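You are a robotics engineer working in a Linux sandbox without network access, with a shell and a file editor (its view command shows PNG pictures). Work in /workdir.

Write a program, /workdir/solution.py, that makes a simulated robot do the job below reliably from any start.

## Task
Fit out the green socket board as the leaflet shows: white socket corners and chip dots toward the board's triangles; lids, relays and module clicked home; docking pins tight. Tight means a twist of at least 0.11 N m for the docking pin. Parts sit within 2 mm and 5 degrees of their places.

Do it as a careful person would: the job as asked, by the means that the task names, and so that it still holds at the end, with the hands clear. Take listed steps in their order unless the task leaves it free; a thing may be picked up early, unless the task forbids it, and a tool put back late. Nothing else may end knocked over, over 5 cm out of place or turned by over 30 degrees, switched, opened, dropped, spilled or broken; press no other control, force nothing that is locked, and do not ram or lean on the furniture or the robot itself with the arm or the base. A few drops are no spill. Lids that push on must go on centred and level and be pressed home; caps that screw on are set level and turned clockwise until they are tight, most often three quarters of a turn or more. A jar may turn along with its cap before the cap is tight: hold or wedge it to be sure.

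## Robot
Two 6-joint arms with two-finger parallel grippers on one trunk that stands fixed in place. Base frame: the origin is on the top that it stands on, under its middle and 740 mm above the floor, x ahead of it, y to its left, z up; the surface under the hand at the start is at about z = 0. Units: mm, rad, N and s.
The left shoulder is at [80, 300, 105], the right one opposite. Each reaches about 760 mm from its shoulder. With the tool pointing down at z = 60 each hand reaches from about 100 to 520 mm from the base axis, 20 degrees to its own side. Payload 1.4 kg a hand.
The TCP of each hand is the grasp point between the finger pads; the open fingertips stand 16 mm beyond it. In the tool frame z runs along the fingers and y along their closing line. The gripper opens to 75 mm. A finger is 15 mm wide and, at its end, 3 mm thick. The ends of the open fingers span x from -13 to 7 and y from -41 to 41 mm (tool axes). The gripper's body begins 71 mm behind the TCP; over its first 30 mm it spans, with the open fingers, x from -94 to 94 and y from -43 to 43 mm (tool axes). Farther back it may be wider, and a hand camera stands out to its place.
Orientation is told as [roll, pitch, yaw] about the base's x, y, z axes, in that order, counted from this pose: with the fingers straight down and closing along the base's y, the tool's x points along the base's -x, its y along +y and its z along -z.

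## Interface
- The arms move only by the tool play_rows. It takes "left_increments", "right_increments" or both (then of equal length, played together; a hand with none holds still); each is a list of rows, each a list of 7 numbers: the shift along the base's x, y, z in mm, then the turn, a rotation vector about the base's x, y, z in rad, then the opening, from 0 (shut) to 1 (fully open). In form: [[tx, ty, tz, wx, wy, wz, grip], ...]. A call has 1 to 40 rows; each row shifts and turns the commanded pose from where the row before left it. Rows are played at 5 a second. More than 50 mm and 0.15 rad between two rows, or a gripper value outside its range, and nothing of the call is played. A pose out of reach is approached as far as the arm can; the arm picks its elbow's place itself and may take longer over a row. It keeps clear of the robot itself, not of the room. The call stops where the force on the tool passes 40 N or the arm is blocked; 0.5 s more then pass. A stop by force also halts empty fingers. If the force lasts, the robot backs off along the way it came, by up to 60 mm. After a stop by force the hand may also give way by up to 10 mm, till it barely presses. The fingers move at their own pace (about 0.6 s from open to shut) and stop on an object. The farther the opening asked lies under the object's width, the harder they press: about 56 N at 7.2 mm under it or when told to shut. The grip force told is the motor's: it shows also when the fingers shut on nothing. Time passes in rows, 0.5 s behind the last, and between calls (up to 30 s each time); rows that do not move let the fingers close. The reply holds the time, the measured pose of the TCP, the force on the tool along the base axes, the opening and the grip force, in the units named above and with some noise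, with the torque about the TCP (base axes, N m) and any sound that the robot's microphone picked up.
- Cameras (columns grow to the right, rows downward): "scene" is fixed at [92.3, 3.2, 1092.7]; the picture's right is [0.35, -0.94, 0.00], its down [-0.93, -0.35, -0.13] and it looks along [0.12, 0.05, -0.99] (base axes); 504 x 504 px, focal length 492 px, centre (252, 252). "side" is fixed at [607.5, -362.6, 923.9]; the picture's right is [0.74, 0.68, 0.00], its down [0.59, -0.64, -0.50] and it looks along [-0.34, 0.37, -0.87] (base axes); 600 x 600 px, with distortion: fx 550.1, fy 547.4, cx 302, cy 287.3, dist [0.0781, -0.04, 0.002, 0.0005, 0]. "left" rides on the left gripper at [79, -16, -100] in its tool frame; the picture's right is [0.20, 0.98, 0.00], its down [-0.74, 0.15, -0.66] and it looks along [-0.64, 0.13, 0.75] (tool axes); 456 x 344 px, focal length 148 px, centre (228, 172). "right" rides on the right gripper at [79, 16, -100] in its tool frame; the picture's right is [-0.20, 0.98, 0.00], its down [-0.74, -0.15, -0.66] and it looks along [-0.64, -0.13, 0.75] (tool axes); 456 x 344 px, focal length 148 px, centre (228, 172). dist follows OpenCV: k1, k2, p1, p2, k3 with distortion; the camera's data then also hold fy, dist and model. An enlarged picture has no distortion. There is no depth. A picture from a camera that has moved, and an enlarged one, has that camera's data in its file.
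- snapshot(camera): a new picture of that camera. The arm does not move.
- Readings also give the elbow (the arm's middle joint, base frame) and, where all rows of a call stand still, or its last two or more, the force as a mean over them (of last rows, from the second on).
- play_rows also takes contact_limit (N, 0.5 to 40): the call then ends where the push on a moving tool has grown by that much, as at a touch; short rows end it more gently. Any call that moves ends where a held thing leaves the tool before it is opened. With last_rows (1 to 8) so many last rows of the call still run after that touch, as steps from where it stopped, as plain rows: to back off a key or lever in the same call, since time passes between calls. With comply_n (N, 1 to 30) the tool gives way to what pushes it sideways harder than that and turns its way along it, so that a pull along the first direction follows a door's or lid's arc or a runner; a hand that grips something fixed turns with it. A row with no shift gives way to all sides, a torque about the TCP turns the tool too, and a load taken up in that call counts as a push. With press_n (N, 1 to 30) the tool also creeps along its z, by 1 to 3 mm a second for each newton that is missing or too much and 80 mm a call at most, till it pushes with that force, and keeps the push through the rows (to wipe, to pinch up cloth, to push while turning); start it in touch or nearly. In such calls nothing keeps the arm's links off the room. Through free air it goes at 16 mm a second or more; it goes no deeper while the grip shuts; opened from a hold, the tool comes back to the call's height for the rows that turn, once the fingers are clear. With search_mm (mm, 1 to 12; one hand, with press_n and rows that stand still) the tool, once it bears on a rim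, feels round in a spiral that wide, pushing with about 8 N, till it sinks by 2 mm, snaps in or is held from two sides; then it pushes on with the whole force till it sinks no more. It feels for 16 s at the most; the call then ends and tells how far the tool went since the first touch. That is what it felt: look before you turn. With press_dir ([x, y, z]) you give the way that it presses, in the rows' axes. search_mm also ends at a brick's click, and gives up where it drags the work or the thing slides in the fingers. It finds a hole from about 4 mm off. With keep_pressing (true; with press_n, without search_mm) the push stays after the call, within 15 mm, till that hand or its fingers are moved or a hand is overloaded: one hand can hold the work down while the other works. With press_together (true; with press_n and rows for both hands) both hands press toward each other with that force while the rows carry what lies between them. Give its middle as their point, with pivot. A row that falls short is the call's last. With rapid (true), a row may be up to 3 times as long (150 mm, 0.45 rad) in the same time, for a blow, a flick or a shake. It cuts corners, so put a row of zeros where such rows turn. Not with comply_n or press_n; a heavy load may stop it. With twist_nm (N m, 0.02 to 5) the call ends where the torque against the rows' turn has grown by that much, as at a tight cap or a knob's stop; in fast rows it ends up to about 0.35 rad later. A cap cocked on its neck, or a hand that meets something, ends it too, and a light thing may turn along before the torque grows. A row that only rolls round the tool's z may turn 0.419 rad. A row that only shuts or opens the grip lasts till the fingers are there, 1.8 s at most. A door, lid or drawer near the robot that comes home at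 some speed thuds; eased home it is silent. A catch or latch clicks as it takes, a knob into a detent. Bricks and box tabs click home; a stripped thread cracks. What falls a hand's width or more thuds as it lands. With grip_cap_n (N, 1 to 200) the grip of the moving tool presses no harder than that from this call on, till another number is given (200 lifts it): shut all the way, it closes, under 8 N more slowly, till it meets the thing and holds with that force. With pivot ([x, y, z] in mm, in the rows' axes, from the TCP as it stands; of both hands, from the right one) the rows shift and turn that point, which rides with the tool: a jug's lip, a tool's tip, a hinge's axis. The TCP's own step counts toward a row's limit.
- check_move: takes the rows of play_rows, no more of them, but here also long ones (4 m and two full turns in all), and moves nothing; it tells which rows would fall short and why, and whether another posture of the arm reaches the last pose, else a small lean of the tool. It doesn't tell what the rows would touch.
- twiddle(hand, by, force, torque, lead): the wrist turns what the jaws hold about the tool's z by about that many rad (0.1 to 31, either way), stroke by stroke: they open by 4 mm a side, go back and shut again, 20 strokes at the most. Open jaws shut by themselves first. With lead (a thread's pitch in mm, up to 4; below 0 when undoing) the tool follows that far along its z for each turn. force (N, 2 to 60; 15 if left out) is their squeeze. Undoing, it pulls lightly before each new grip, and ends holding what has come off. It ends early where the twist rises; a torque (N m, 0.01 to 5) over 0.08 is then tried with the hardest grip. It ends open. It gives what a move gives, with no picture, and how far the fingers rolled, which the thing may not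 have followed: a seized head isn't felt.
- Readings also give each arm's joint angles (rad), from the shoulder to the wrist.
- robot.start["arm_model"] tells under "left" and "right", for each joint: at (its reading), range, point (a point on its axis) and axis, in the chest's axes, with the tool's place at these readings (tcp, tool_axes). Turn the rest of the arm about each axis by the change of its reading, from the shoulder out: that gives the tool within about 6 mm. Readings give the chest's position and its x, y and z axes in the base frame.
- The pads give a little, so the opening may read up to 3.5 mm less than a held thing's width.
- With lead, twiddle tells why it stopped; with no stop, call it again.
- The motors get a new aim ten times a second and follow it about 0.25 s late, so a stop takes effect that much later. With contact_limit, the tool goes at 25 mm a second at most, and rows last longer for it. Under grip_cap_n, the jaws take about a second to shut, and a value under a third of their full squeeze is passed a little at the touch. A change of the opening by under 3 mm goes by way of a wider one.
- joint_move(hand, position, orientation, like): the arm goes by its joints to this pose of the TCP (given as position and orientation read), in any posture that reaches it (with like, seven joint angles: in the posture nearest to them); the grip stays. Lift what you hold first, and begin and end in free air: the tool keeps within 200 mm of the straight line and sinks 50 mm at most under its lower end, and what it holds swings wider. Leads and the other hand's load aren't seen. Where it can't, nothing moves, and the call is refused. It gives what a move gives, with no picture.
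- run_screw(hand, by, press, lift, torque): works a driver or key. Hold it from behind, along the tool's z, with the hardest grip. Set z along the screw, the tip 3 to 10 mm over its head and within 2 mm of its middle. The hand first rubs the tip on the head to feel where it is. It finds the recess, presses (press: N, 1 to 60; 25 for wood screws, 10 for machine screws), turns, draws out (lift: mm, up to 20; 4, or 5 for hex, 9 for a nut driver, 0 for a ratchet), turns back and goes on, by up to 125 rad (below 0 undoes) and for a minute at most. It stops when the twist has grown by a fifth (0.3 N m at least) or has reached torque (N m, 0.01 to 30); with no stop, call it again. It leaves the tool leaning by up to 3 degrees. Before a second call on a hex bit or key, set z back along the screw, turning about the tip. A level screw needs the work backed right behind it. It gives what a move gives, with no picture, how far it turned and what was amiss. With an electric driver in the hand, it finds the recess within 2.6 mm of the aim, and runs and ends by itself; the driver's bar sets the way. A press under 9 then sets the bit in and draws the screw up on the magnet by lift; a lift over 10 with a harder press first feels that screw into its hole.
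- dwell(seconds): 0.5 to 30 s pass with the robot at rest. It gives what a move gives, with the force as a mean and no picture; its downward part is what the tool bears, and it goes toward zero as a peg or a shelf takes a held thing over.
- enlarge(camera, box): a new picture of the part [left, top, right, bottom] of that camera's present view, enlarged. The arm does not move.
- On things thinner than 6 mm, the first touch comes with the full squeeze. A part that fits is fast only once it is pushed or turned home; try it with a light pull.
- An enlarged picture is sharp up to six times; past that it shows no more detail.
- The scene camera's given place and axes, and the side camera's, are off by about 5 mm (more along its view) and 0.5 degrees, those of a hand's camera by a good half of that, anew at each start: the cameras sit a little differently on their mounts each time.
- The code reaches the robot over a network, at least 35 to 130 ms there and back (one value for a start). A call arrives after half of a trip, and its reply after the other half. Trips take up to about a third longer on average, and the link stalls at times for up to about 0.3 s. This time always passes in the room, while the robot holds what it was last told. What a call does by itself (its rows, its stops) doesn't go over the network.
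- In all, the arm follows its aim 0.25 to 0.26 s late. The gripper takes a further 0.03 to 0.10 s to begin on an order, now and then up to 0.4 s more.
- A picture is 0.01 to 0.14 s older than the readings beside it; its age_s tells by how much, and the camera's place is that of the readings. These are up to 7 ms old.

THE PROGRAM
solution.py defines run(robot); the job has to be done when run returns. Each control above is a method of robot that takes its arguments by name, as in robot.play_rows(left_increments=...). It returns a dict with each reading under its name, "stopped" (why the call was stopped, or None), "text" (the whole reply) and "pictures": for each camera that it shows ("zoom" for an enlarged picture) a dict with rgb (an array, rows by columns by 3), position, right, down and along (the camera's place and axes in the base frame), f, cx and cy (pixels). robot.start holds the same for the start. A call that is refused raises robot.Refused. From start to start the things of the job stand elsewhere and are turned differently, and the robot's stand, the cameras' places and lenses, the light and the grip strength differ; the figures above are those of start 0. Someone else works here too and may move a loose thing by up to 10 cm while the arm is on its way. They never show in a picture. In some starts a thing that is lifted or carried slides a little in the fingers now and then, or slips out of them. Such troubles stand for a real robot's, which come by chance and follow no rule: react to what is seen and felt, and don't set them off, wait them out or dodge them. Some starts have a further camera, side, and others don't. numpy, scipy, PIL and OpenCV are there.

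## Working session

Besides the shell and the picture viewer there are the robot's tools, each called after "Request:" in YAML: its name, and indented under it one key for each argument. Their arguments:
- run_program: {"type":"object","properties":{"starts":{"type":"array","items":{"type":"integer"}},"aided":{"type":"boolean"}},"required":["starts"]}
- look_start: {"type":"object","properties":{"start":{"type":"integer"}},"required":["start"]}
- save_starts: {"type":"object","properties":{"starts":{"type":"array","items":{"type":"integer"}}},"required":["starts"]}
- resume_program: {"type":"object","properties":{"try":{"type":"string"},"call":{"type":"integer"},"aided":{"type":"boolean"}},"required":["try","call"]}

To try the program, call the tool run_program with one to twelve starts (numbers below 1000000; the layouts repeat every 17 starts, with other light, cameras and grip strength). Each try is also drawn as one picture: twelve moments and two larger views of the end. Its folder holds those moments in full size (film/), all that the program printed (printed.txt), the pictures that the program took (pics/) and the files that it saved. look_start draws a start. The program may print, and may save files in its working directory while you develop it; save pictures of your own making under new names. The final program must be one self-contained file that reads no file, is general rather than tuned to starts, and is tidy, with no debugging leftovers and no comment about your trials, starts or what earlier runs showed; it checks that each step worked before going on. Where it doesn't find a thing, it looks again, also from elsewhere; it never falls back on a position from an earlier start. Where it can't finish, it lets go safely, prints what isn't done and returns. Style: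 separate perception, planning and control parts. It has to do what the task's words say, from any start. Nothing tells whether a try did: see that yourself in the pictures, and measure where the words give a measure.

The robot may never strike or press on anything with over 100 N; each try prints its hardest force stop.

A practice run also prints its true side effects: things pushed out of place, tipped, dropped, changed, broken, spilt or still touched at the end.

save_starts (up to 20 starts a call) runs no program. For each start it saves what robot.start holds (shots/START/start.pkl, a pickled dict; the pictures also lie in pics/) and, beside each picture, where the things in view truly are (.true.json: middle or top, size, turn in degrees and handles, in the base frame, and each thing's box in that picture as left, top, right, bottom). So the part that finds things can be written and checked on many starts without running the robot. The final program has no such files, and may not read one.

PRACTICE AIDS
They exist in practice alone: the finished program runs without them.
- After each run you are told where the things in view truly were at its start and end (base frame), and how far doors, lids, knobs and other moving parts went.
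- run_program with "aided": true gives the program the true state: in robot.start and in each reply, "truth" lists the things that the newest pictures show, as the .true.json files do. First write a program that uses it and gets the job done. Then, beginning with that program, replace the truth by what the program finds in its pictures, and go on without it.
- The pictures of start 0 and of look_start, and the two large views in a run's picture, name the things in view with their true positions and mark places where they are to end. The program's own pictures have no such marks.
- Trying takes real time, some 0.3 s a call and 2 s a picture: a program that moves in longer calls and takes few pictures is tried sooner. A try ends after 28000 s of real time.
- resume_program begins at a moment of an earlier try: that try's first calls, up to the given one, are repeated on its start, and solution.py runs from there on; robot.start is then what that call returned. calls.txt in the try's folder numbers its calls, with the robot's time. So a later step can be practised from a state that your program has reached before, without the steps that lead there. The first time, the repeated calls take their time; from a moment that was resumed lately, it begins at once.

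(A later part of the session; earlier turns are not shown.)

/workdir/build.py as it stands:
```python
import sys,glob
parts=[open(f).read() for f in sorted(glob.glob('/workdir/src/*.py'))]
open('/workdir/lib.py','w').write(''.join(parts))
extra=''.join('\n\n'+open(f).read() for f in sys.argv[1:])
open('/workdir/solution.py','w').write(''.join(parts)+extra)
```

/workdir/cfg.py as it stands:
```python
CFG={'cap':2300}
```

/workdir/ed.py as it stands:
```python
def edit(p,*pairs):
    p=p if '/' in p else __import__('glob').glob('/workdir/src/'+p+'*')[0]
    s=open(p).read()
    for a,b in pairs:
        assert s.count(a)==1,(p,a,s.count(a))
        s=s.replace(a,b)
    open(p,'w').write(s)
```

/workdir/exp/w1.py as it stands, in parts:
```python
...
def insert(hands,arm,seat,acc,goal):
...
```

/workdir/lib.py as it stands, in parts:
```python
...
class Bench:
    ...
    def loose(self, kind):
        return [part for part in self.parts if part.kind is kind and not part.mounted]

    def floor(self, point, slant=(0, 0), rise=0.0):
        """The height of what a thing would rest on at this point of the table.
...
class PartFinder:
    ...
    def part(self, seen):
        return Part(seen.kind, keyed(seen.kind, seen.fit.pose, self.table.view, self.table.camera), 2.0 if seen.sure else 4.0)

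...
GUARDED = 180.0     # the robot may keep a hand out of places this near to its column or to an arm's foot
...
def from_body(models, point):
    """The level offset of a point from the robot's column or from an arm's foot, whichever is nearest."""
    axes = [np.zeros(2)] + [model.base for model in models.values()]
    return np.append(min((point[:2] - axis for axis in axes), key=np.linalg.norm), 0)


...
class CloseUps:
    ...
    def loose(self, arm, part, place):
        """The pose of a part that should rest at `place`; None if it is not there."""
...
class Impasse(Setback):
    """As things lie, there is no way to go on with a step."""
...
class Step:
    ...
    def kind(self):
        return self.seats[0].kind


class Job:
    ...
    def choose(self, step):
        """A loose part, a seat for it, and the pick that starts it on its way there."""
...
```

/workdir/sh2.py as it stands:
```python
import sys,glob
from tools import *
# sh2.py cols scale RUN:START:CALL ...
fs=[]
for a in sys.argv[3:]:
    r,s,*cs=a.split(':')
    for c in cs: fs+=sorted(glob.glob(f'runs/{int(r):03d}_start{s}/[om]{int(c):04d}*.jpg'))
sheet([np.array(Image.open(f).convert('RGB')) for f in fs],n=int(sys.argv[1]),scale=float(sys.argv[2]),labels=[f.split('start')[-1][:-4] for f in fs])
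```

```bash
cd /workdir && ls exp | tr '\n' ' '; echo; cat exp/cu.py; cat exp/k13.py; grep -n "check_move" runs/042_start97/calls.txt | sed -n '60,62p' | cut -c1-600; ./py sh2.py 3 0.7 042:97:1087 042:97:1091 2>&1 | tail -1; ls runs/042_start97/m* | head -30 | tr '\n' ' '
```

```text
b38.py base0.py black.py c38.py cal.py cal2.py cal3.py cal4.py cal5.py cams.py chipstat.py col.py cu.py d43.py d9.py dbg.py e1.py e2.py e3.py e4.py e5.py e6.py fl.py fr.py g1.py h.py hold.py k1.py k10.pkl k10.py k11.py k12.py k13.py k2.py k3.py k4.py k5.py k6.py k6a.py k6b.py k7.py k8.py k9.py m_board.py m_fing.py m_parts.py mv.py mv2.py mv3.py mvb.py near.py places.pkl plan1.py plan2.py plan3.py r23.py r29.py relstat.py s0.py s1.py seat1.py seated.py seated2.py slides.py t1.py t2.py t3.py truthbench.py undefined.py v1.py w1.py 
from tools import *
import json,os,functools
@functools.lru_cache(2)
def start_of(d): return next(x for x in (pickle.load(open(p,'rb'))['start'] for p in glob.glob(d+'/state*.pkl')) if x)
def state(d,n):
    ks=sorted(int(p.split('state')[-1][:-4]) for p in glob.glob(d+'/state*.pkl')); k=max([x for x in ks if x<=n] or ks[:1])
    D=pickle.load(open(f'{d}/state{k}.pkl','rb')); b=Bench()
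    for key in ('fixtures','strangers'): setattr(b,key,[(Solid('',*c),f,g) for c,f,g in D[key]])
    b.board,b.tray=D['board'],D['tray']; b.parts=[Part(KINDS[k],*x) for k,*x in D['parts']]
    models={s:ArmModel(start_of(d),s) for s in OTHER}
    for s in models: models[s].set_errors(D['arms'][s][0])
    return b,models
@functools.lru_cache(4)
def picmap(d):
    calls=[int(l.split()[0]) for l in open(d+'/calls.txt') if l.split()[-1]=='enlarge']
    return dict(zip(calls,sorted(int(os.path.basename(p).split('_')[0]) for p in glob.glob(d+'/pics/*_zoom.png'))))
def closeup(d,n,side):
    b,models=state(d,n); m=models[side]; n=picmap(d)[n]
    p=json.load(open(f'{d}/pics/{n:03d}_zoom.json')); p['rgb']=np.array(Image.open(f'{d}/pics/{n:03d}_zoom.png').convert('RGB')); v=View(p)
    q=m.nominal.solve(v.frame@inverse(m.given_mount)); tool=m.actual.chain(q)[0]
    return b,v,tool@m.mount,tool
from cu import *
import time
for d in ('runs/037_start25','runs/037_start42'):
    b,models=state(d,150)
    part=[p for p in b.loose(BLACK_RELAY) if p.middle[0]<200][0]; seat=leaflet_steps()[6][0]
    P=Planner(b,models,lambda *a:True,part,seat,Ease(1.5)); rng=np.random.default_rng(0)
    print(np.round(P._ways_out()).tolist())
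    for k in range(3):
        t=time.time(); r=P.drag(rng); print(r and (r[0].side,r[0].tool[:3,2].round(2),r[1].round()),time.time()-t)
    for p in b.parts[:16]:
        if not p.mounted: print(p.kind.name,p.middle.round(),len(Planner(b,models,lambda *a:True,p,seat,Ease(1.5))._ways_out()),end='; ')
    print()
731:731 908.8 s check_move
732:732 908.9 s check_move
757:757 931.1 s check_move
runs/042_start97/m0085_0.jpg runs/042_start97/m0085_1.jpg runs/042_start97/m0096_0.jpg runs/042_start97/m0217_0.jpg runs/042_start97/m0330_0.jpg runs/042_start97/m0378_0.jpg runs/042_start97/m0421_0.jpg runs/042_start97/m0471_0.jpg runs/042_start97/m0522_0.jpg runs/042_start97/m0564_0.jpg runs/042_start97/m0624_0.jpg runs/042_start97/m0672_0.jpg runs/042_start97/m0716_0.jpg runs/042_start97/m0767_0.jpg runs/042_start97/m1106_0.jpg runs/042_start97/m1119_0.jpg runs/042_start97/m1251_0.jpg runs/042_start97/m1415_0.jpg runs/042_start97/m1427_0.jpg runs/042_start97/m1439_0.jpg runs/042_start97/m1451_0.jpg runs/042_start97/m1463_0.jpg runs/042_start97/m1475_0.jpg runs/042_start97/m1487_0.jpg runs/042_start97/m1499_0.jpg runs/042_start97/m1511_0.jpg runs/042_start97/m1523_0.jpg runs/042_start97/m1537_0.jpg runs/042_start97/m1577_0.jpg runs/042_start97/m1619_0.jpg 
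```

```bash
cd /workdir && F='_measure\|search_shape\|fit_board\|_sight\|stroke'; G() { awk '/refused|allowed/{n++; if($2=="allowed"){a++; print}; next} {if(n) print "   ("n" guard, "a+0" allowed)"; n=0; a=0; print}'; }; grep -v "$F\|track_held" runs/041_start80/trace.txt | awk '$1>=1075 && $1<=1600' | G | cut -c1-220 | head -70; echo; echo "other runs of layout 12:"; ls -d runs/*_start12 runs/*_start29 runs/*_start46 runs/*_start63; grep -h "would fall short\|would meet" -r runs/*_start12/trace.txt runs/*_start29/trace.txt runs/*_start46/trace.txt runs/*_start63/trace.txt 2>/dev/null | sed 's/row [0-9]*//g; s/short by.*//; s/^ *[0-9]* *//' | sort | uniq -c | sort -rn | head; cat exp/k10.py | head -60
```

```text
1075   allowed {'right': '[111 -133 76]'} 0.00
   (1 guard, 1 allowed)
1075   drag orange relay[51 -175 16] Acc(right w0.0 gap0 lean14 at[51 -175 0] c0.0) [69.6 40.2 0.0]
1081      fit_resting 0.62 len 660 [-1.4 -0.2 -0.3][0.4 0.8 0.2]
1081      recognise 0.62 len 661 (0, 0, 1)
1082    allowed {'right': '[48 -174 47]'}
   (1 guard, 1 allowed)
1085      fit_resting 0.67 len 643 [0.3 0.4 -0.1][0.2 0.6 0.3]
1085      recognise 0.65 len 642 (0, 0, 1)
1086    allowed {'right': '[49 -173 47]'}
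   (1 guard, 1 allowed)
1093    dragged [113.8 -135.5 13.1] F[-12 -2 20] w0.2
1096  = drag_out True  
1096  reconsider orange relay
1096   _look_at [120.3 -134.4 15.3]
1101   found orange relay[58 -170 8](0, 1, 0) | missing [] spare 0
1101 = attempt None  cpu 23s
1101 attempt orange relay tries 12 failed 0
1103  STATE 1103 t 999.4 real 1469 cpu 88
1114  choose orange relay tries 11 failed 0
   (280 guard, 0 allowed)
1464   SETBACK no hand can get the orange relay to its seat
1464  drag_out orange relay tries 11 failed 0
1470   allowed {'right': '[61 -165 32]'} 0.00
1471   allowed {'right': '[110 -117 62]'} 0.00
   (5 guard, 2 allowed)
1471   drag orange relay[58 -170 8](0, 1, 0) Acc(right w0.0 gap0 lean4 at[45 -179 8] c0.0) [49.7 49.7 0.0]
1476      fit_resting 0.71 len 876 [1.5 0.1 -0.2][-0.1 0.1 0.4]
1476      recognise 0.71 len 876 (0, 1, 0)
1477    allowed {'right': '[62 -165 32]'}
   (1 guard, 1 allowed)
1480      fit_resting 0.72 len 876 [-0.2 0.3 -0.2][-0.1 0.1 -0.1]
1480      recognise 0.71 len 877 (0, 1, 0)
1481    allowed {'right': '[62 -165 31]'}
   (1 guard, 1 allowed)
1486    dragged [94.6 -133.6 29.7] F[-3 -5 11] w0.0
1489  = drag_out True  
1489  reconsider orange relay
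1489   _look_at [109.1 -119.9 7.3]
1493   found orange relay[95 -133 8](0, 1, 0) | missing [] spare 0
1493 = attempt None  cpu 9s
1493 attempt orange relay tries 11 failed 0
1495  STATE 1495 t 1120.8 real 1671 cpu 97
1506  choose orange relay tries 10 failed 0
1508   allowed {'left': '[107 -125 17]'} 35.00
1509   allowed {'left': '[103 -128 17]'} 35.00
1510   allowed {'left': '[111 -122 17]'} 35.00
1511   allowed {'left': '[109 -123 20]'} 35.00
1512   allowed {'left': '[105 -126 20]'} 35.00
1513   allowed {'left': '[107 -125 23]'} 35.00
1515   allowed {'right': '[97 -132 17]'} 35.00
1517   allowed {'right': '[98 -131 18]'} 35.00
1518   allowed {'right': '[100 -130 17]'} 35.00
1520   allowed {'right': '[93 -134 17]'} 35.00
1522   allowed {'right': '[96 -133 18]'} 35.00
1524   allowed {'right': '[101 -129 18]'} 35.00
1525   allowed {'right': '[99 -131 18]'} 35.00
1527   allowed {'right': '[92 -135 18]'} 35.00
1528   allowed {'left': '[105 -127 18]'} 35.00
1529   allowed {'right': '[95 -134 18]'} 35.00
1530   allowed {'right': '[99 -130 18]'} 35.00
1531   allowed {'left': '[98 -131 18]'} 35.00
1532   allowed {'right': '[97 -132 21]'} 35.00
1534   allowed {'left': '[97 -132 17]'} 35.00
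1535   allowed {'right': '[94 -134 18]'} 35.00
1536   allowed {'left': '[103 -128 18]'} 35.00
1537   allowed {'right': '[103 -128 18]'} 35.00
1538   allowed {'right': '[96 -133 18]'} 35.00
1539   allowed {'right': '[98 -131 22]'} 35.00
1540   allowed {'left': '[101 -129 18]'} 35.00

other runs of layout 12:
runs/008_start12
runs/030_start29
runs/032_start46
runs/037_start29
runs/037_start46
runs/040_start63
     16 !!  {'left hand out of reach, approached as far as the arm can': ' (: the arm would meet the other arm; 
     13 !!  {'left hand out of reach, approached as far as the arm can': " (: the arm would meet the robot's body; 
from cu import *
import time,collections
b,models=state('runs/037_start25',150)
b.parts=[p for p in b.parts if p.kind is not CHIP]
part=[p for p in b.loose(BLACK_RELAY) if p.middle[0]<200][0]; seat=leaflet_steps()[6][0]
print(part.middle,part.up,[m.foot for m in models.values()])
P=Planner(b,models,lambda *a:True,part,seat,Ease(1.5,False)); rng=np.random.default_rng(0)
groups={'robot':Clutter([(s,f,g-1.5) for s,f,g in b.fixtures]),'carriers':Clutter([(s,f,g-1.5) for s,f,g in b.carriers()]),'none':Clutter([])}
def why(side,tool,op):
    M=models[side]
    if M.actual.margin(tool)<0.04: return 'reach'
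    for k in ('none','robot','carriers'):
        if not Mover(M,groups[k],op,tips_on_table=True).fits(tool): return k
    mv=Mover(M,P.clutters[side],op,tips_on_table=True)
    if not mv.fits(tool): return 'other'
    if not mv.fits(backed(tool,38)): return 'clear'
    return 'ok'
G=grasps_of(part.kind,part.up,True); C=collections.Counter(); top=16
for i in range(6000):
    side='right' if i%2 else 'left'; g=rng.choice(G); tool,op=askew(part.pose@g.tool,g.width,*rng.uniform(-1,1,2)*[30*DEG,22*DEG])
    tips=transform(tool,[(0,s*g.width/2,TIP) for s in (-1,1)])
    C[side,g.width,'high' if tips[:,2].max()>top-4.5 else why(side,tool,op)]+=1
print(sorted(C.items()))
C=collections.Counter(); out=[]; tipc=finger_shape(0).corners; tipc=tipc[tipc[:,2]>10]
for mode,spot in (('top',part.middle*[1,1,0]+[0,0,17]),('side',part.middle*[1,1,0]+[0,17,4])):
  for i in range(6000):
    side='right' if i%2 else 'left'; axes=rotation(np.append(rng.uniform(-45,45,2)*DEG,0))@rotation(EZ*rng.uniform(-math.pi,math.pi))@TOOL_DOWN
    c=tipc@axes.T; tool=pose(spot-c[c[:,2].argmin()],axes); w=why(side,tool,0); C[mode,side,w]+=1
    if w=='ok': out.append((mode,side,tool))
print(sorted(C.items())); pickle.dump(out,open('exp/k10.pkl','wb'))
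def rooms(side,tool,op):
    M=models[side]; h=hand_at(side,op); Q=transform(tool,h.points)
    own=Mover(M,groups['none'],op,tips_on_table=True).room(M.actual.solve(tool),20)
    return P.clutters[side].room(Q,h.margins,20),(Q[:,2]-h.margins)[h.points[:,2]<-4].min(),own
out=[]; C=collections.Counter()
for i in range(40000):
    side='right'; g=rng.choice(G); sk,bk=rng.uniform(-1,1,2)*[30*DEG,22*DEG]*rng.uniform(0,1); tool,op=askew(part.pose@g.tool,g.width,sk,bk)
    tips=transform(tool,[(0,s*g.width/2,TIP) for s in (-1,1)])
    if tips[:,2].max()>top-4.5 or min(models[side].actual.margin(t) for t in (tool,backed(tool,38)))<0.04: continue
    r=rooms(side,tool,op)
    if r[0]<0 or r[1]<0: continue
    out.append(('grasp',side,tool,op,g.width,sk,bk,r))
    if len(out)>=250: break
n=len(out); print(i,n,np.percentile([o[-1][2] for o in out],[0,10,50,90,100]))
for i in range(6000):
    side='right'; axes=rotation(np.append(rng.uniform(-45,45,2)*DEG,0))@rotation(EZ*rng.uniform(-math.pi,math.pi))@TOOL_DOWN
    c=tipc@axes.T; tool=pose(part.middle*[1,1,0]+[0,0,17]-c[c[:,2].argmin()],axes)
    if min(models[side].actual.margin(t) for t in (tool,backed(tool,38)))<0.04: continue
    r=rooms(side,tool,0)
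    if r[0]<0 or r[1]<0 or r[2]<-20: continue
    out.append(('top',side,tool,0,0,0,0,r))
    if len(out)>=n+120: break
print(i,len(out)); pickle.dump((out,{s:m.errors for s,m in models.items()}),open('exp/k10.pkl','wb'))
```

View /workdir/runs/042_start97/film.png

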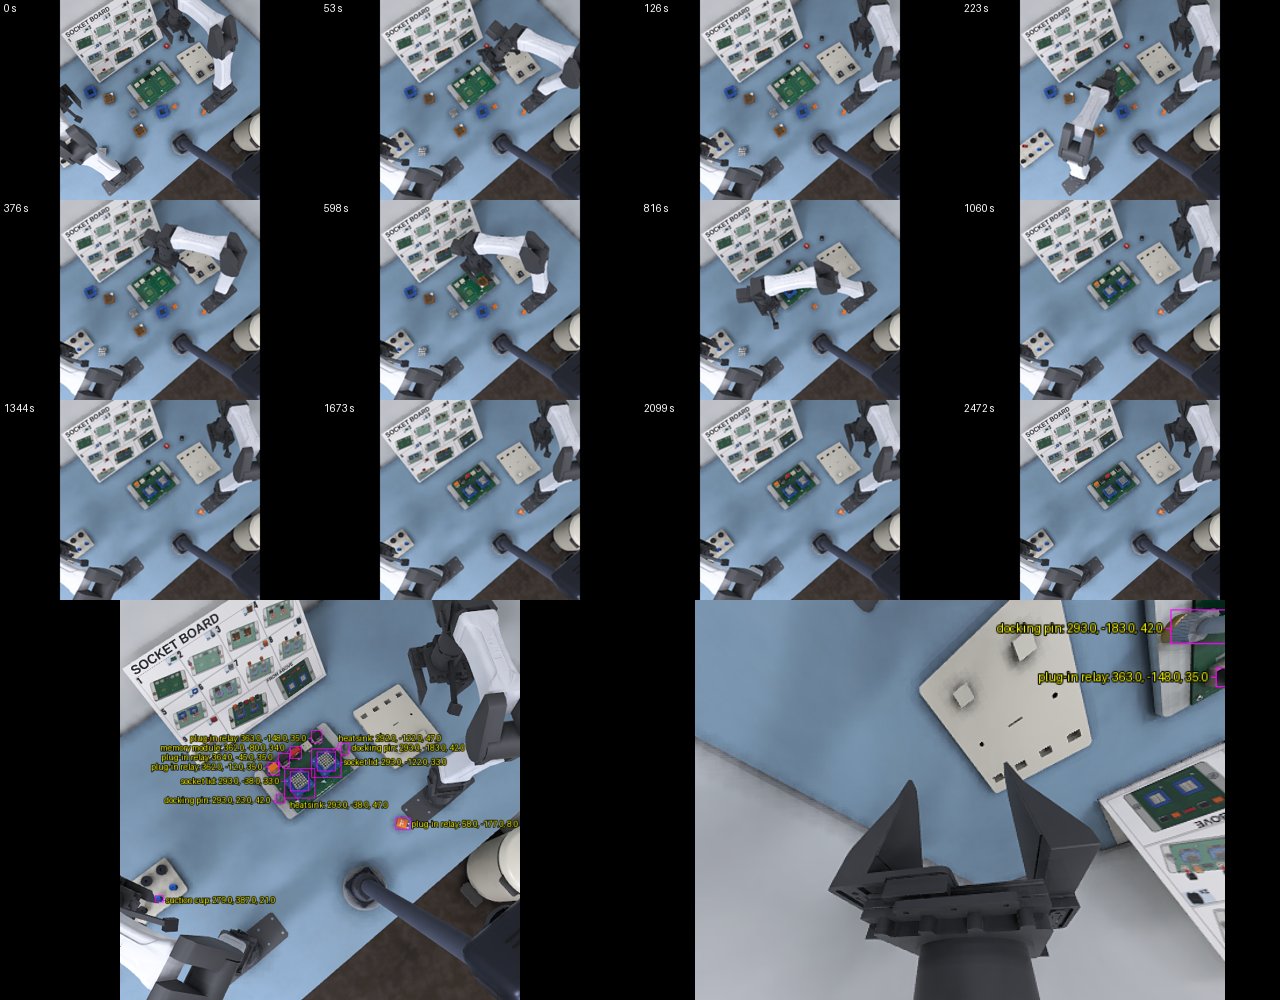

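```bash
cd /workdir && cat > /tmp/e.py <<'EOF'
import sys; sys.path.insert(0,'/workdir')
from ed import edit
edit('80_', ('''        if not step.failed:
            raise Impasse(f"no hand can get the {step.kind.name} to its seat")
        step.failed.clear()
        return self.choose(step)
''', '''        again = bool(step.failed) and not any(map(self.cornered, self.bench.loose(step.kind)))
        step.failed.clear()
        if not again:
            raise Impasse(f"no hand can get the {step.kind.name} to its seat")
        return self.choose(step)

    def cornered(self, part):
        """Whether a part lies on the table so near to the robot's body that picks which have failed are not worth repeating."""
        return np.linalg.norm(from_body(self.hands.models, part.middle)) < GUARDED and self.bench.floor(part.middle) == 0
'''))
EOF
python3 /tmp/e.py && python3 build.py exp/dbg.py; F='_measure\|search_shape\|fit_board\|_sight\|stroke'; G() { awk '/refused|allowed/{n++; if($2=="allowed")a++; next} {if(n) print "   ("n" guard, "a+0" allowed)"; n=0; a=0; print}'; }; grep -v "$F\|track_held" runs/042_start88/trace.txt | awk '($1>=445 && $1<=600)' | cut -c1-170 | G; echo; grep -v "$F\|track_held" runs/042_start96/trace.txt | awk '($1>=520 && $1<=600)' | cut -c1-170 | G; echo; grep -v "$F\|track_held" runs/042_start110/trace.txt | awk '($1>=900 && $1<=1200)' | cut -c1-170 | G | grep -v "fit_rest\|recogn\|STATE"
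```

```text
 446    = _comes_free True re 0.0 F[-1 -0 -2] w30.2 
 451    = _slide_home False re 0.0 F[4 5 7] w30.2 
 455    = _comes_free True re 0.0 F[-2 1 -1] w30.2 
 462    = _slide_home False re 0.0 F[3 4 10] w30.2 
 466    = _comes_free True re 0.0 F[-6 -5 -1] w30.2 
 477    = _slide_home False re 0.0 F[-1 1 9] w30.2 
 479    = _comes_free True re 0.0 F[-6 -5 2] w30.2 
 491    = _slide_home False re 0.0 F[3 4 12] w30.2 
 493    = _comes_free True re 0.0 F[-2 1 6] w30.2 
 505    = _slide_home False re 0.0 F[2 6 12] w30.2 
 507    = _comes_free True re 0.0 F[-3 -0 5] w30.2 
 519    = _slide_home False re 0.0 F[2 6 19] w30.2 
 521    = _comes_free True re 0.0 F[-5 2 11] w30.2 
 522    SETBACK the chip on site 2 does not go in
 522   SETBACK the chip on site 2 does not go in
 522  SETBACK the chip on site 2 does not go in
 522 PRINT Setback: the chip on site 2 does not go in.
 522 attempt chip tries 13 failed 1
 524  set_down right Acc(right w31 gap6 lean0 at[225 -1 8] c0.0)
 533  STATE 533 t 683.2 real 1171 cpu 51
 544  choose chip tries 12 failed 1
 544  = choose (chip[308 -290 23], chip on site 2, Acc(right w31 gap6 lean8 at[308 -290 21] c2.2))  
 544  pick chip[308 -290 23] Acc(right w31 gap6 lean8 at[308 -290 21] c2.2)
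 549     fit_resting 0.74 len 1254 [-2.2 -1.4 -0.2][0.2 0.4 0.1]
 552   = take True F[1 -0 2] w29.9 
 555  = pick right  
 555  mount right chip on site 2 Acc(right w31 gap6 lean8 at[346 -65 32] c0.5 mounts)
 560   _insert right chip on site 2 [345.5 -64.7 29.2] [344.6 -63.4 68.7]
 571    = _slide_home True re 0.0 F[-2 -0 6] w29.9 
 571   RELEASE F[-2 -0 6] w29.9
 576     fit_seated 0.61 len 1069 [-0.2 0.0 -0.3][0.8 0.7 -0.5]
 576 attempt chip tries 12 failed 1
 579  STATE 579 t 717.1 real 1237 cpu 54
 590  choose chip tries 11 failed 1
 590  = choose (chip[225 -1 2], chip on site 1, Acc(left w31 gap6 lean8 at[225 -1 0] c2.4))  
 590  pick chip[225 -1 2] Acc(left w31 gap6 lean8 at[225 -1 0] c2.4)
 595     fit_resting 0.71 len 1235 [4.7 1.4 -0.2][0.1 -0.2 -0.3]
 598     fit_resting 0.72 len 1238 [0.0 0.1 -0.1][0.1 -0.1 0.1]

 521     fit_resting 0.80 len 1221 [0.1 -0.1 -0.2][-0.0 0.2 -0.1]
   (1 guard, 1 allowed)
 528   = take True F[-1 -0 0] w29.8 
 531  = pick right  
 531  mount right chip on site 2 Acc(right w31 gap6 lean9 at[333 -88 32] c0.7 mounts)
 535   _insert right chip on site 2 [333.2 -87.8 29.2] [333.2 -88.0 68.7]
 542    = _slide_home True re 0.0 F[1 2 5] w29.8 
 542   RELEASE F[1 2 5] w29.8
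 547     fit_seated 0.70 len 1240 [0.3 -4.2 1.9][-9.1 0.0 -0.3]
 547   SETBACK the chip on site 2 does not sit in its place
 547  SETBACK the chip on site 2 does not sit in its place
 547 PRINT Setback: the chip on site 2 does not sit in its place.
 547 attempt chip tries 13 failed 1
 550  STATE 550 t 721.7 real 1145 cpu 61
 561  choose chip tries 12 failed 1
 561  = choose (chip[333 -92 33], chip on site 2, Acc(right w31 gap6 lean12 at[333 -92 31] c3.2))  
 561  pick chip[333 -92 33] Acc(right w31 gap6 lean12 at[333 -92 31] c3.2)
 566     fit_seated 0.69 len 1137 [0.6 -4.0 1.9][-7.9 1.6 1.1]
 571   = take True F[2 2 3] w29.7 
 574  = pick right  
 574  mount right chip on site 2 Acc(right w31 gap6 lean8 at[333 -88 32] c0.1 mounts)
 578   _insert right chip on site 2 [333.2 -87.8 29.2] [329.0 -87.7 68.7]
 591    = _slide_home True re 0.0 F[-3 -2 -0] w29.7 
 591   RELEASE F[-3 -2 -0] w29.7
 596     fit_seated 0.69 len 1001 [-0.1 0.4 -0.5][0.4 1.1 0.1]
 596 attempt chip tries 12 failed 1
 599  STATE 599 t 758.1 real 1207 cpu 64

 902 attempt black relay tries 14 failed 0
 915  choose black relay tries 13 failed 0
 915  = choose (black relay[216 -187 16], black relay in K4, Acc(right w16 gap6 lean0 at[216 -187 0] c0.5))  
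 915  pick black relay[216 -187 16] Acc(right w16 gap6 lean0 at[216 -187 0] c0.5)
 926   = take True F[-0 -0 0] w15.0 
 929  = pick right  
 929  mount right black relay in K4 Acc(right w16 gap6 lean1 at[412 -146 19] c0.0 mounts)
 934   _insert right black relay in K4 [411.8 -146.0 18.8] [411.4 -149.8 81.9]
 946      !!  {'heard': 'snap'}
 949    = press None F[-7 -2 4] w15.0 
 949    = _click_home True re 3.2 F[-7 -2 4] w15.0 
 949   RELEASE F[-7 -2 4] w15.0
 952 attempt black relay tries 13 failed 0
 965  choose black relay tries 12 failed 0
   (10 guard, 0 allowed)
 984   SETBACK no hand can get the black relay to its seat
 984  drag_out black relay tries 12 failed 0
   (2 guard, 2 allowed)
 987   drag black relay[123 -336 8](0, 1, 0) Acc(right w0.0 gap0 lean31 at[138 -335 8] c0.0) [13.0 -48.5 0.0]
   (1 guard, 1 allowed)
   (1 guard, 1 allowed)
1004    dragged [113.5 -362.3 31.1] F[-2 4 9] w0.0
1007  = drag_out True  
1007  reconsider black relay
1007   _look_at [134.6 -383.6 7.8]
1011   found black relay[129 -376 8](0, 1, 0) | missing [] spare 0
1011 attempt black relay tries 12 failed 0
1024  choose black relay tries 11 failed 0
   (33 guard, 1 allowed)
1061  = choose (black relay[129 -376 8](0, 1, 0), black relay in K2, Acc(right w31 gap6 lean32 at[145 -375 8] c22.5))  cpu 20s
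1061  pick black relay[129 -376 8](0, 1, 0) Acc(right w31 gap6 lean32 at[145 -375 8] c22.5)
   (1 guard, 1 allowed)
1071   = take True F[-1 3 0] w29.9 
1074  = pick right  
1074  SETBACK the black relay cannot get to its seat as it is held
1074 PRINT Setback: the black relay cannot get to its seat as it is held.
1074 attempt black relay tries 11 failed 1
1076  set_down right Acc(right w31 gap6 lean0 at[221 16 13] c0.0)
1097  choose black relay tries 10 failed 1
1097  = choose (black relay[221 0 8](0, 1, 0), black relay in K2, Acc(right w22 gap6 lean8 at[221 16 8] c12.2))  cpu 4s
1097  pick black relay[221 0 8](0, 1, 0) Acc(right w22 gap6 lean8 at[221 16 8] c12.2)
1105   = take True F[-0 0 2] w20.9 
1108  = pick right  
   (9 guard, 1 allowed)
1117  hand_over right Handover(w16 c11.4)
1133   = take True F[-2 3 -0] w15.3 
1138  = hand_over left  
1138  mount left black relay in K2 Acc(left w16 gap6 lean16 at[411 -43 19] c0.1 mounts)
1142   _insert left black relay in K2 [411.3 -43.0 18.8] [411.0 -41.9 82.8]
1158    = press None F[-5 5 10] w15.0 
1159    = _click_home False re 3.2 F[-5 5 10] w15.0 
1167    = _comes_free True re 3.2 F[8 -8 2] w15.0 
1180      !!  {'the left tool went since the first touch': [-0.7, -1.6, 0.3]}
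1181    = press None F[-7 10 1] w15.0 
1182    = _click_home False re 6.2 F[-7 10 1] w15.0 
1186    = _comes_free True re 6.2 F[-5 7 -3] w15.0 
1199      !! stopped in row 8 (left hand): it sank and bears again, or is held from two sides; the commanded pose is now the measured one {'the left tool went since the f
1199    = press None F[-3 1 4] w15.0 
1199    = _click_home True re 6.2 F[-3 1 4] w15.0 
1199   RELEASE F[-3 1 4] w15.0
```

```bash
cd /workdir && for r in runs/04[12]_start*; do echo -n "$(basename $r): "; awk '/_insert /{k=$4; n=0} /= _slide_home|= _click_home/{n++; if($4=="True") printf "%s:%d ", substr(k,1,4), n}' $r/trace.txt; echo; done
```

```text
041_start64: righ:1 left:1 sock:1 sock:1 chip:1 chip:1 lid:1 lid:1 heat:1 heat:1 oran:1 oran:3 blac:3 blac:1 modu:1 
041_start65: left:1 righ:1 sock:1 sock:1 chip:1 chip:1 lid:1 lid:1 heat:1 heat:1 oran:1 oran:1 blac:1 blac:1 modu:1 
041_start66: righ:1 left:1 sock:1 sock:1 chip:1 chip:1 lid:1 lid:1 heat:1 heat:1 oran:1 oran:1 blac:1 blac:1 modu:1 
041_start67: left:1 righ:1 sock:1 sock:1 chip:1 chip:1 lid:1 lid:1 heat:1 heat:1 oran:1 oran:1 blac:1 blac:1 modu:1 
041_start68: righ:1 left:1 sock:2 sock:1 chip:1 chip:1 lid:1 lid:1 heat:1 heat:1 oran:1 oran:1 blac:1 blac:1 modu:1 
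041_start69: left:1 righ:1 sock:1 sock:1 chip:1 chip:1 lid:1 lid:1 heat:1 heat:1 oran:1 oran:1 blac:1 blac:1 modu:1 
041_start70: left:1 righ:1 sock:1 sock:1 chip:1 chip:1 lid:1 lid:1 heat:1 heat:1 oran:1 oran:1 blac:1 blac:1 modu:1 
041_start79: left:1 righ:1 sock:1 sock:1 chip:1 chip:1 lid:1 lid:1 heat:1 heat:1 oran:2 oran:1 blac:2 blac:1 modu:1 
041_start80: left:1 righ:1 sock:1 sock:1 chip:1 chip:1 lid:1 lid:1 heat:1 heat:1 oran:1 oran:1 blac:1 blac:1 modu:1 
041_start93: left:1 righ:1 sock:1 sock:1 chip:1 chip:1 lid:1 lid:1 heat:1 heat:1 oran:1 oran:1 blac:1 blac:1 modu:1 
042_start110: left:1 righ:1 sock:1 sock:1 chip:1 chip:1 lid:1 lid:1 heat:1 heat:1 oran:1 oran:1 blac:1 blac:3 modu:1 
042_start88: left:1 righ:1 sock:1 sock:1 chip:1 chip:1 lid:1 lid:1 heat:1 heat:1 oran:1 oran:1 blac:1 blac:1 modu:1 
042_start89: left:1 righ:1 sock:1 sock:1 chip:1 chip:1 lid:1 lid:1 heat:1 heat:1 oran:1 oran:1 blac:1 blac:1 modu:1 
042_start90: righ:1 left:1 sock:1 sock:1 chip:1 chip:1 lid:1 lid:1 heat:1 heat:1 oran:1 oran:1 blac:1 blac:1 modu:1 
042_start91: left:1 righ:1 sock:1 sock:1 chip:1 chip:1 lid:1 lid:1 heat:1 heat:1 oran:1 oran:1 blac:2 blac:1 modu:1 
042_start92: left:1 righ:1 sock:1 sock:1 chip:4 chip:1 lid:1 lid:1 heat:1 heat:1 oran:1 oran:1 blac:1 blac:1 modu:1 
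042_start94: left:1 righ:1 sock:1 sock:1 chip:1 chip:1 lid:1 lid:1 heat:1 heat:1 oran:1 oran:1 blac:1 blac:1 modu:1 
042_start95: left:1 righ:1 sock:1 sock:1 chip:1 chip:1 lid:1 lid:1 heat:1 heat:1 oran:1 oran:1 blac:1 blac:2 modu:1 
042_start96: left:1 righ:1 sock:1 sock:1 chip:1 chip:1 chip:1 lid:1 lid:1 heat:1 heat:1 oran:1 oran:1 blac:1 blac:1 modu:1 
042_start97: left:1 righ:1 sock:1 sock:1 chip:1 chip:1 lid:1 lid:2 heat:1 heat:1 oran:1 blac:1 blac:1 modu:1 
```

```bash
cd /workdir && cat > cfg.py <<'EOF'
CFG={'skip':[0,1,2,3,4,6,7],'cap':1300}
EOF
grep "_measure\|_slide_home\|_comes_free\|track_held\|take" runs/042_start88/trace.txt | awk '($1>=420 && $1<=482)' | cut -c1-150; ./py sh2.py 4 0.6 042:88:$(grep "_measure" runs/042_start88/trace.txt | awk '$1>=432 && $1<=460 {printf "%s 042:88:", $1}' | sed 's/ 042:88:$//')
```

```text
 429   = take True F[-2 0 0] w30.2 
 432     track_held 0.70 len 1199 [0.7 -1.2 0.3][-1.7 -0.7 0.0]
 438      track_held 0.75 len 965 [-0.0 0.0 0.1][-0.4 0.5 -0.0]
 438    = _measure [343.8 -66.5 29.6] OFF [2.1 1.9 10.6][-0.1 0.2 0.1] F[-1 1 0] w30.2 
 440      track_held 0.74 len 965 [0.0 -0.0 0.1][-0.1 -0.2 0.2]
 440    = _measure [343.4 -66.3 30.0] OFF [0.3 0.1 7.6][-0.4 0.1 0.3] F[6 6 0] w30.2 
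 442      track_held 0.68 len 896 [-0.2 -0.2 0.0][0.3 0.9 -0.7]
 442    = _measure [344.2 -66.6 28.8] OFF [-0.3 -0.7 3.9][-0.1 0.8 -0.3] F[3 5 7] w30.2 
 442    = _slide_home False re 0.0 F[3 5 7] w30.2 
 444      track_held 0.69 len 957 [0.0 -0.0 0.1][-0.2 -0.1 0.0]
 444    = _measure [343.6 -66.7 29.3] OFF [-0.1 -1.1 4.3][-0.1 0.6 -0.3] F[-2 -1 1] w30.2 
 446      track_held 0.72 len 965 [0.1 0.1 0.1][-0.4 -0.5 0.5]
 446    = _measure [343.8 -66.4 29.8] OFF [0.1 -0.9 7.3][-0.6 0.2 0.1] F[-1 -0 -2] w30.2 
 446    = _comes_free True re 0.0 F[-1 -0 -2] w30.2 
 447      track_held 0.72 len 965 [0.0 -0.1 0.1][-0.2 0.0 0.2]
 447    = _measure [343.8 -66.5 29.8] OFF [0.1 -0.9 7.4][-0.8 0.2 0.3] F[-1 -0 -2] w30.2 
 449      track_held 0.76 len 966 [0.0 -0.0 0.1][-0.1 -0.0 0.0]
 449    = _measure [344.2 -66.5 29.8] OFF [0.1 0.2 8.8][-0.4 0.1 0.3] F[2 2 -0] w30.2 
 451      track_held 0.65 len 944 [-0.1 -0.2 0.0][0.2 0.6 -0.7]
 451    = _measure [344.2 -66.2 28.8] OFF [-0.4 -0.5 4.3][-0.4 0.5 -0.2] F[4 5 7] w30.2 
 451    = _slide_home False re 0.0 F[4 5 7] w30.2 
 453      track_held 0.67 len 957 [0.0 -0.1 0.1][0.4 0.1 0.2]
 453    = _measure [343.9 -66.6 29.6] OFF [-0.4 -0.5 4.6][0.0 0.6 -0.1] F[-0 1 1] w30.2 
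 455      track_held 0.68 len 963 [0.1 0.1 0.1][-0.5 -0.9 0.2]
 455    = _measure [343.9 -66.6 29.5] OFF [-0.3 -0.2 7.2][-0.5 -0.2 0.1] F[-2 1 -1] w30.2 
 455    = _comes_free True re 0.0 F[-2 1 -1] w30.2 
 456      track_held 0.70 len 967 [0.0 -0.0 0.1][-0.2 0.0 0.2]
 456    = _measure [343.8 -66.6 29.5] OFF [-0.3 -0.3 7.3][-0.7 -0.2 0.2] F[-2 1 -1] w30.2 
 458      track_held 0.70 len 972 [0.0 -0.1 0.1][-0.2 0.4 0.0]
 458    = _measure [344.0 -66.8 29.8] OFF [-0.5 -0.2 8.7][-0.0 0.5 0.1] F[-2 -2 -2] w30.2 
 460      track_held 0.71 len 970 [0.0 -0.0 0.1][-0.1 -0.0 0.1]
 460    = _measure [343.9 -66.5 29.3] OFF [0.4 0.2 9.5][0.0 0.3 0.2] F[-3 -1 0] w30.2 
 462      track_held 0.70 len 905 [-0.0 -0.3 0.1][1.2 0.6 0.1]
 462    = _measure [344.2 -66.4 28.2] OFF [0.1 -0.5 4.6][1.3 0.5 0.5] F[3 4 10] w30.2 
 462    = _slide_home False re 0.0 F[3 4 10] w30.2 
 464      track_held 0.68 len 965 [0.0 -0.0 0.1][0.4 -0.4 -0.1]
 464    = _measure [343.9 -66.6 29.0] OFF [0.1 -0.5 5.1][1.6 0.2 0.4] F[-4 -3 3] w30.2 
 466      track_held 0.72 len 969 [-0.0 -0.1 0.1][0.1 -0.2 0.0]
 466    = _measure [343.9 -66.6 29.1] OFF [0.7 0.1 7.1][1.6 0.1 0.4] F[-6 -5 -1] w30.2 
 466    = _comes_free True re 0.0 F[-6 -5 -1] w30.2 
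 467      track_held 0.69 len 970 [-0.0 -0.1 0.1][-0.0 -0.0 0.0]
 467    = _measure [343.8 -66.8 29.1] OFF [0.8 0.2 7.3][1.6 0.1 0.4] F[-6 -5 -1] w30.2 
 469      track_held 0.69 len 977 [0.0 -0.0 0.1][-0.1 -0.0 -0.1]
 469    = _measure [343.0 -65.4 29.3] OFF [0.3 -0.2 8.6][0.5 0.6 0.1] F[-4 -5 -1] w30.2 
 471      track_held 0.67 len 977 [0.1 -0.1 0.1][-0.0 0.1 0.2]
 471    = _measure [345.0 -65.4 29.3] OFF [-1.8 0.7 9.4][0.3 1.0 0.5] F[-2 -2 -1] w30.2 
 473      track_held 0.69 len 970 [-0.1 -0.0 0.1][-0.6 -0.1 -0.4]
 473    = _measure [343.5 -66.1 29.5] OFF [1.4 1.6 7.1][-0.3 0.9 0.0] F[-4 -2 -0] w30.2 
 475      track_held 0.68 len 969 [-0.0 -0.0 0.1][0.1 0.2 -0.1]
 475    = _measure [343.0 -65.8 30.2] OFF [0.9 1.2 6.1][-0.2 1.0 -0.1] F[4 5 0] w30.2 
 477      track_held 0.68 len 966 [0.0 -0.0 0.1][-0.4 -0.2 0.2]
 477    = _measure [343.8 -66.6 28.4] OFF [1.0 1.0 5.7][-0.7 -0.0 0.4] F[-1 1 9] w30.2 
 477    = _slide_home False re 0.0 F[-1 1 9] w30.2 
 479      track_held 0.67 len 968 [-0.0 -0.1 0.1][0.2 0.1 0.0]
 479    = _measure [343.6 -66.9 28.9] OFF [1.0 1.0 6.0][-0.4 0.1 0.5] F[-6 -5 2] w30.2 
 479    = _comes_free True re 0.0 F[-6 -5 2] w30.2 
 480      track_held 0.67 len 969 [0.0 -0.0 0.1][-0.0 -0.0 0.0]
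 480    = _measure [343.6 -66.9 28.9] OFF [1.0 0.9 6.1][-0.4 0.1 0.5] F[-6 -5 2] w30.2 
 482      track_held 0.67 len 974 [-0.0 -0.0 0.1][0.1 0.0 0.1]
 482    = _measure [343.6 -67.0 29.5] OFF [0.9 0.9 6.1][-0.3 -0.0 0.5] F[3 3 2] w30.2 
```

Request:
run_program:
  starts: [97,114,131,148]

```text
start 97: the program ran to its end; ended at 526 s after 1300 calls; force stops 0; side effects: none; picture: runs/043_start97/film.png
truly, at the start (base frame, mm): test socket middle [398.0, 138.0, 8.0], turned 65.0 degrees; set-up chip middle [209.0, -298.0, 23.0], turned 175.0 degrees; heat sink middle [204.0, 309.0, 14.0], turned -38.0 degrees; test socket middle [174.0, 115.0, 8.0], turned 83.0 degrees; set-up chip middle [202.0, -370.0, 23.0], turned -95.0 degrees; heat sink middle [260.0, 89.0, 14.0], turned 173.0 degrees; socket lid middle [178.0, -27.0, 9.0], turned 71.0 degrees; docking pin middle [430.0, -57.0, 26.0], turned 92.0 degrees; socket lid middle [482.0, 191.0, 9.0], turned 79.0 degrees; docking pin middle [291.0, -227.0, 26.0], turned 175.0 degrees; plug-in relay middle [49.0, -181.0, 16.0], turned 121.0 degrees; plug-in relay middle [427.0, -134.0, 16.0], turned -136.0 degrees; plug-in relay middle [160.0, -88.0, 16.0], turned -94.0 degrees; plug-in relay middle [426.0, -360.0, 16.0], turned 46.0 degrees; memory module middle [446.0, -276.0, 6.0], turned -168.0 degrees; thumb nut middle [331.0, 345.0, 17.0], turned -90.0 degrees
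truly, at the end (base frame, mm): test socket middle [398.0, 138.0, 8.0], turned 65.0 degrees; set-up chip middle [209.0, -298.0, 23.0], turned 175.0 degrees; heat sink middle [204.0, 309.0, 14.0], turned -38.0 degrees; test socket middle [174.0, 115.0, 8.0], turned 83.0 degrees; set-up chip middle [202.0, -370.0, 23.0], turned -95.0 degrees; heat sink middle [260.0, 89.0, 14.0], turned 173.0 degrees; socket lid middle [178.0, -27.0, 9.0], turned 71.0 degrees; docking pin middle [430.0, -57.0, 26.0], turned 92.0 degrees; socket lid middle [482.0, 191.0, 9.0], turned 79.0 degrees; docking pin middle [291.0, -227.0, 26.0], turned 175.0 degrees; plug-in relay middle [92.0, -145.0, 8.0], turned 123.0 degrees; plug-in relay middle [427.0, -134.0, 16.0], turned -136.0 degrees; plug-in relay middle [363.0, -12.0, 35.0], turned -90.0 degrees; plug-in relay middle [426.0, -360.0, 16.0], turned 46.0 degrees; memory module middle [446.0, -276.0, 6.0], turned -168.0 degrees; suction cup middle [279.0, 387.0, 21.0], turned -90.0 degrees
1212 Setback: the right hand did not get hold of the orange relay.
CAPPED
calls 1301 t 522.7 real 1103 cpu 140

start 114: the program ran to its end; ended at 604 s after 1291 calls; force stops 0; side effects: none; picture: runs/043_start114/film.png
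truly, at the start (base frame, mm): test socket middle [398.0, 138.0, 8.0], turned 65.0 degrees; set-up chip middle [209.0, -298.0, 23.0], turned 175.0 degrees; heat sink middle [204.0, 309.0, 14.0], turned -38.0 degrees; test socket middle [174.0, 115.0, 8.0], turned 83.0 degrees; set-up chip middle [202.0, -370.0, 23.0], turned -95.0 degrees; heat sink middle [260.0, 89.0, 14.0], turned 173.0 degrees; socket lid middle [178.0, -27.0, 9.0], turned 71.0 degrees; docking pin middle [430.0, -57.0, 26.0], turned 92.0 degrees; socket lid middle [482.0, 191.0, 9.0], turned 79.0 degrees; docking pin middle [291.0, -227.0, 26.0], turned 175.0 degrees; plug-in relay middle [49.0, -181.0, 16.0], turned 121.0 degrees; plug-in relay middle [427.0, -134.0, 16.0], turned -136.0 degrees; plug-in relay middle [160.0, -88.0, 16.0], turned -94.0 degrees; plug-in relay middle [426.0, -360.0, 16.0], turned 46.0 degrees; memory module middle [446.0, -276.0, 6.0], turned -168.0 degrees; thumb nut middle [331.0, 345.0, 17.0], turned -90.0 degrees
truly, at the end (base frame, mm): test socket middle [398.0, 138.0, 8.0], turned 65.0 degrees; set-up chip middle [209.0, -298.0, 23.0], turned 175.0 degrees; heat sink middle [204.0, 309.0, 14.0], turned -38.0 degrees; test socket middle [174.0, 115.0, 8.0], turned 83.0 degrees; set-up chip middle [202.0, -370.0, 23.0], turned -95.0 degrees; heat sink middle [260.0, 89.0, 14.0], turned 173.0 degrees; socket lid middle [178.0, -27.0, 9.0], turned 71.0 degrees; docking pin middle [430.0, -57.0, 26.0], turned 92.0 degrees; socket lid middle [482.0, 191.0, 9.0], turned 79.0 degrees; docking pin middle [291.0, -227.0, 26.0], turned 175.0 degrees; plug-in relay middle [363.0, -115.0, 35.0], turned -90.0 degrees; plug-in relay middle [427.0, -134.0, 16.0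], turned -136.0 degrees; plug-in relay middle [363.0, -12.0, 35.0], turned -90.0 degrees; plug-in relay middle [426.0, -360.0, 16.0], turned 46.0 degrees; memory module middle [446.0, -276.0, 6.0], turned -168.0 degrees; suction cup middle [279.0, 387.0, 21.0], turned -90.0 degrees
1054 Setback: the right hand did not get hold of the orange relay.
1291 The board is fitted out.
calls 1291 t 603.7 real 1222 cpu 147

start 131: the program ran to its end; ended at 458 s after 795 calls; force stops 0; side effects: none; picture: runs/043_start131/film.png
truly, at the start (base frame, mm): test socket middle [398.0, 138.0, 8.0], turned 65.0 degrees; set-up chip middle [209.0, -298.0, 23.0], turned 175.0 degrees; heat sink middle [204.0, 309.0, 14.0], turned -38.0 degrees; test socket middle [174.0, 115.0, 8.0], turned 83.0 degrees; set-up chip middle [202.0, -370.0, 23.0], turned -95.0 degrees; heat sink middle [260.0, 89.0, 14.0], turned 173.0 degrees; socket lid middle [178.0, -27.0, 9.0], turned 71.0 degrees; docking pin middle [430.0, -57.0, 26.0], turned 92.0 degrees; socket lid middle [482.0, 191.0, 9.0], turned 79.0 degrees; docking pin middle [291.0, -227.0, 26.0], turned 175.0 degrees; plug-in relay middle [49.0, -181.0, 16.0], turned 121.0 degrees; plug-in relay middle [427.0, -134.0, 16.0], turned -136.0 degrees; plug-in relay middle [160.0, -88.0, 16.0], turned -94.0 degrees; plug-in relay middle [426.0, -360.0, 16.0], turned 46.0 degrees; memory module middle [446.0, -276.0, 6.0], turned -168.0 degrees; thumb nut middle [331.0, 345.0, 17.0], turned -90.0 degrees
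truly, at the end (base frame, mm): test socket middle [398.0, 138.0, 8.0], turned 65.0 degrees; set-up chip middle [209.0, -298.0, 23.0], turned 175.0 degrees; heat sink middle [204.0, 309.0, 14.0], turned -38.0 degrees; test socket middle [174.0, 115.0, 8.0], turned 83.0 degrees; set-up chip middle [202.0, -370.0, 23.0], turned -95.0 degrees; heat sink middle [260.0, 89.0, 14.0], turned 173.0 degrees; socket lid middle [178.0, -27.0, 9.0], turned 71.0 degrees; docking pin middle [430.0, -57.0, 26.0], turned 92.0 degrees; socket lid middle [482.0, 191.0, 9.0], turned 79.0 degrees; docking pin middle [291.0, -227.0, 26.0], turned 175.0 degrees; plug-in relay middle [363.0, -115.0, 35.0], turned 90.0 degrees; plug-in relay middle [427.0, -134.0, 16.0], turned -136.0 degrees; plug-in relay middle [363.0, -12.0, 35.0], turned -90.0 degrees; plug-in relay middle [426.0, -360.0, 16.0], turned 46.0 degrees; memory module middle [446.0, -276.0, 6.0], turned -168.0 degrees; suction cup middle [279.0, 387.0, 21.0], turned -90.0 degrees
795 The board is fitted out.
calls 795 t 457.3 real 871 cpu 98

start 148: the program ran to its end; ended at 518 s after 1170 calls; force stops 0; side effects: none; picture: runs/043_start148/film.png
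truly, at the start (base frame, mm): test socket middle [398.0, 138.0, 8.0], turned 65.0 degrees; set-up chip middle [209.0, -298.0, 23.0], turned 175.0 degrees; heat sink middle [204.0, 309.0, 14.0], turned -38.0 degrees; test socket middle [174.0, 115.0, 8.0], turned 83.0 degrees; set-up chip middle [202.0, -370.0, 23.0], turned -95.0 degrees; heat sink middle [260.0, 89.0, 14.0], turned 173.0 degrees; socket lid middle [178.0, -27.0, 9.0], turned 71.0 degrees; docking pin middle [430.0, -57.0, 26.0], turned 92.0 degrees; socket lid middle [482.0, 191.0, 9.0], turned 79.0 degrees; docking pin middle [291.0, -227.0, 26.0], turned 175.0 degrees; plug-in relay middle [49.0, -181.0, 16.0], turned 121.0 degrees; plug-in relay middle [427.0, -134.0, 16.0], turned -136.0 degrees; plug-in relay middle [160.0, -88.0, 16.0], turned -94.0 degrees; plug-in relay middle [426.0, -360.0, 16.0], turned 46.0 degrees; memory module middle [446.0, -276.0, 6.0], turned -168.0 degrees; thumb nut middle [331.0, 345.0, 17.0], turned -90.0 degrees
truly, at the end (base frame, mm): test socket middle [398.0, 138.0, 8.0], turned 65.0 degrees; set-up chip middle [209.0, -298.0, 23.0], turned 175.0 degrees; heat sink middle [204.0, 309.0, 14.0], turned -38.0 degrees; test socket middle [174.0, 115.0, 8.0], turned 83.0 degrees; set-up chip middle [202.0, -370.0, 23.0], turned -95.0 degrees; heat sink middle [260.0, 89.0, 14.0], turned 173.0 degrees; socket lid middle [178.0, -27.0, 9.0], turned 71.0 degrees; docking pin middle [430.0, -57.0, 26.0], turned 92.0 degrees; socket lid middle [482.0, 191.0, 9.0], turned 79.0 degrees; docking pin middle [291.0, -227.0, 26.0], turned 175.0 degrees; plug-in relay middle [363.0, -115.0, 35.0], turned -90.0 degrees; plug-in relay middle [472.0, -215.0, 8.0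], turned -142.0 degrees; plug-in relay middle [363.0, -12.0, 35.0], turned -90.0 degrees; plug-in relay middle [426.0, -360.0, 16.0], turned 46.0 degrees; memory module middle [446.0, -276.0, 6.0], turned -168.0 degrees; suction cup middle [279.0, 387.0, 21.0], turned -90.0 degrees
1170 The board is fitted out.
calls 1170 t 517.0 real 1028 cpu 90
```

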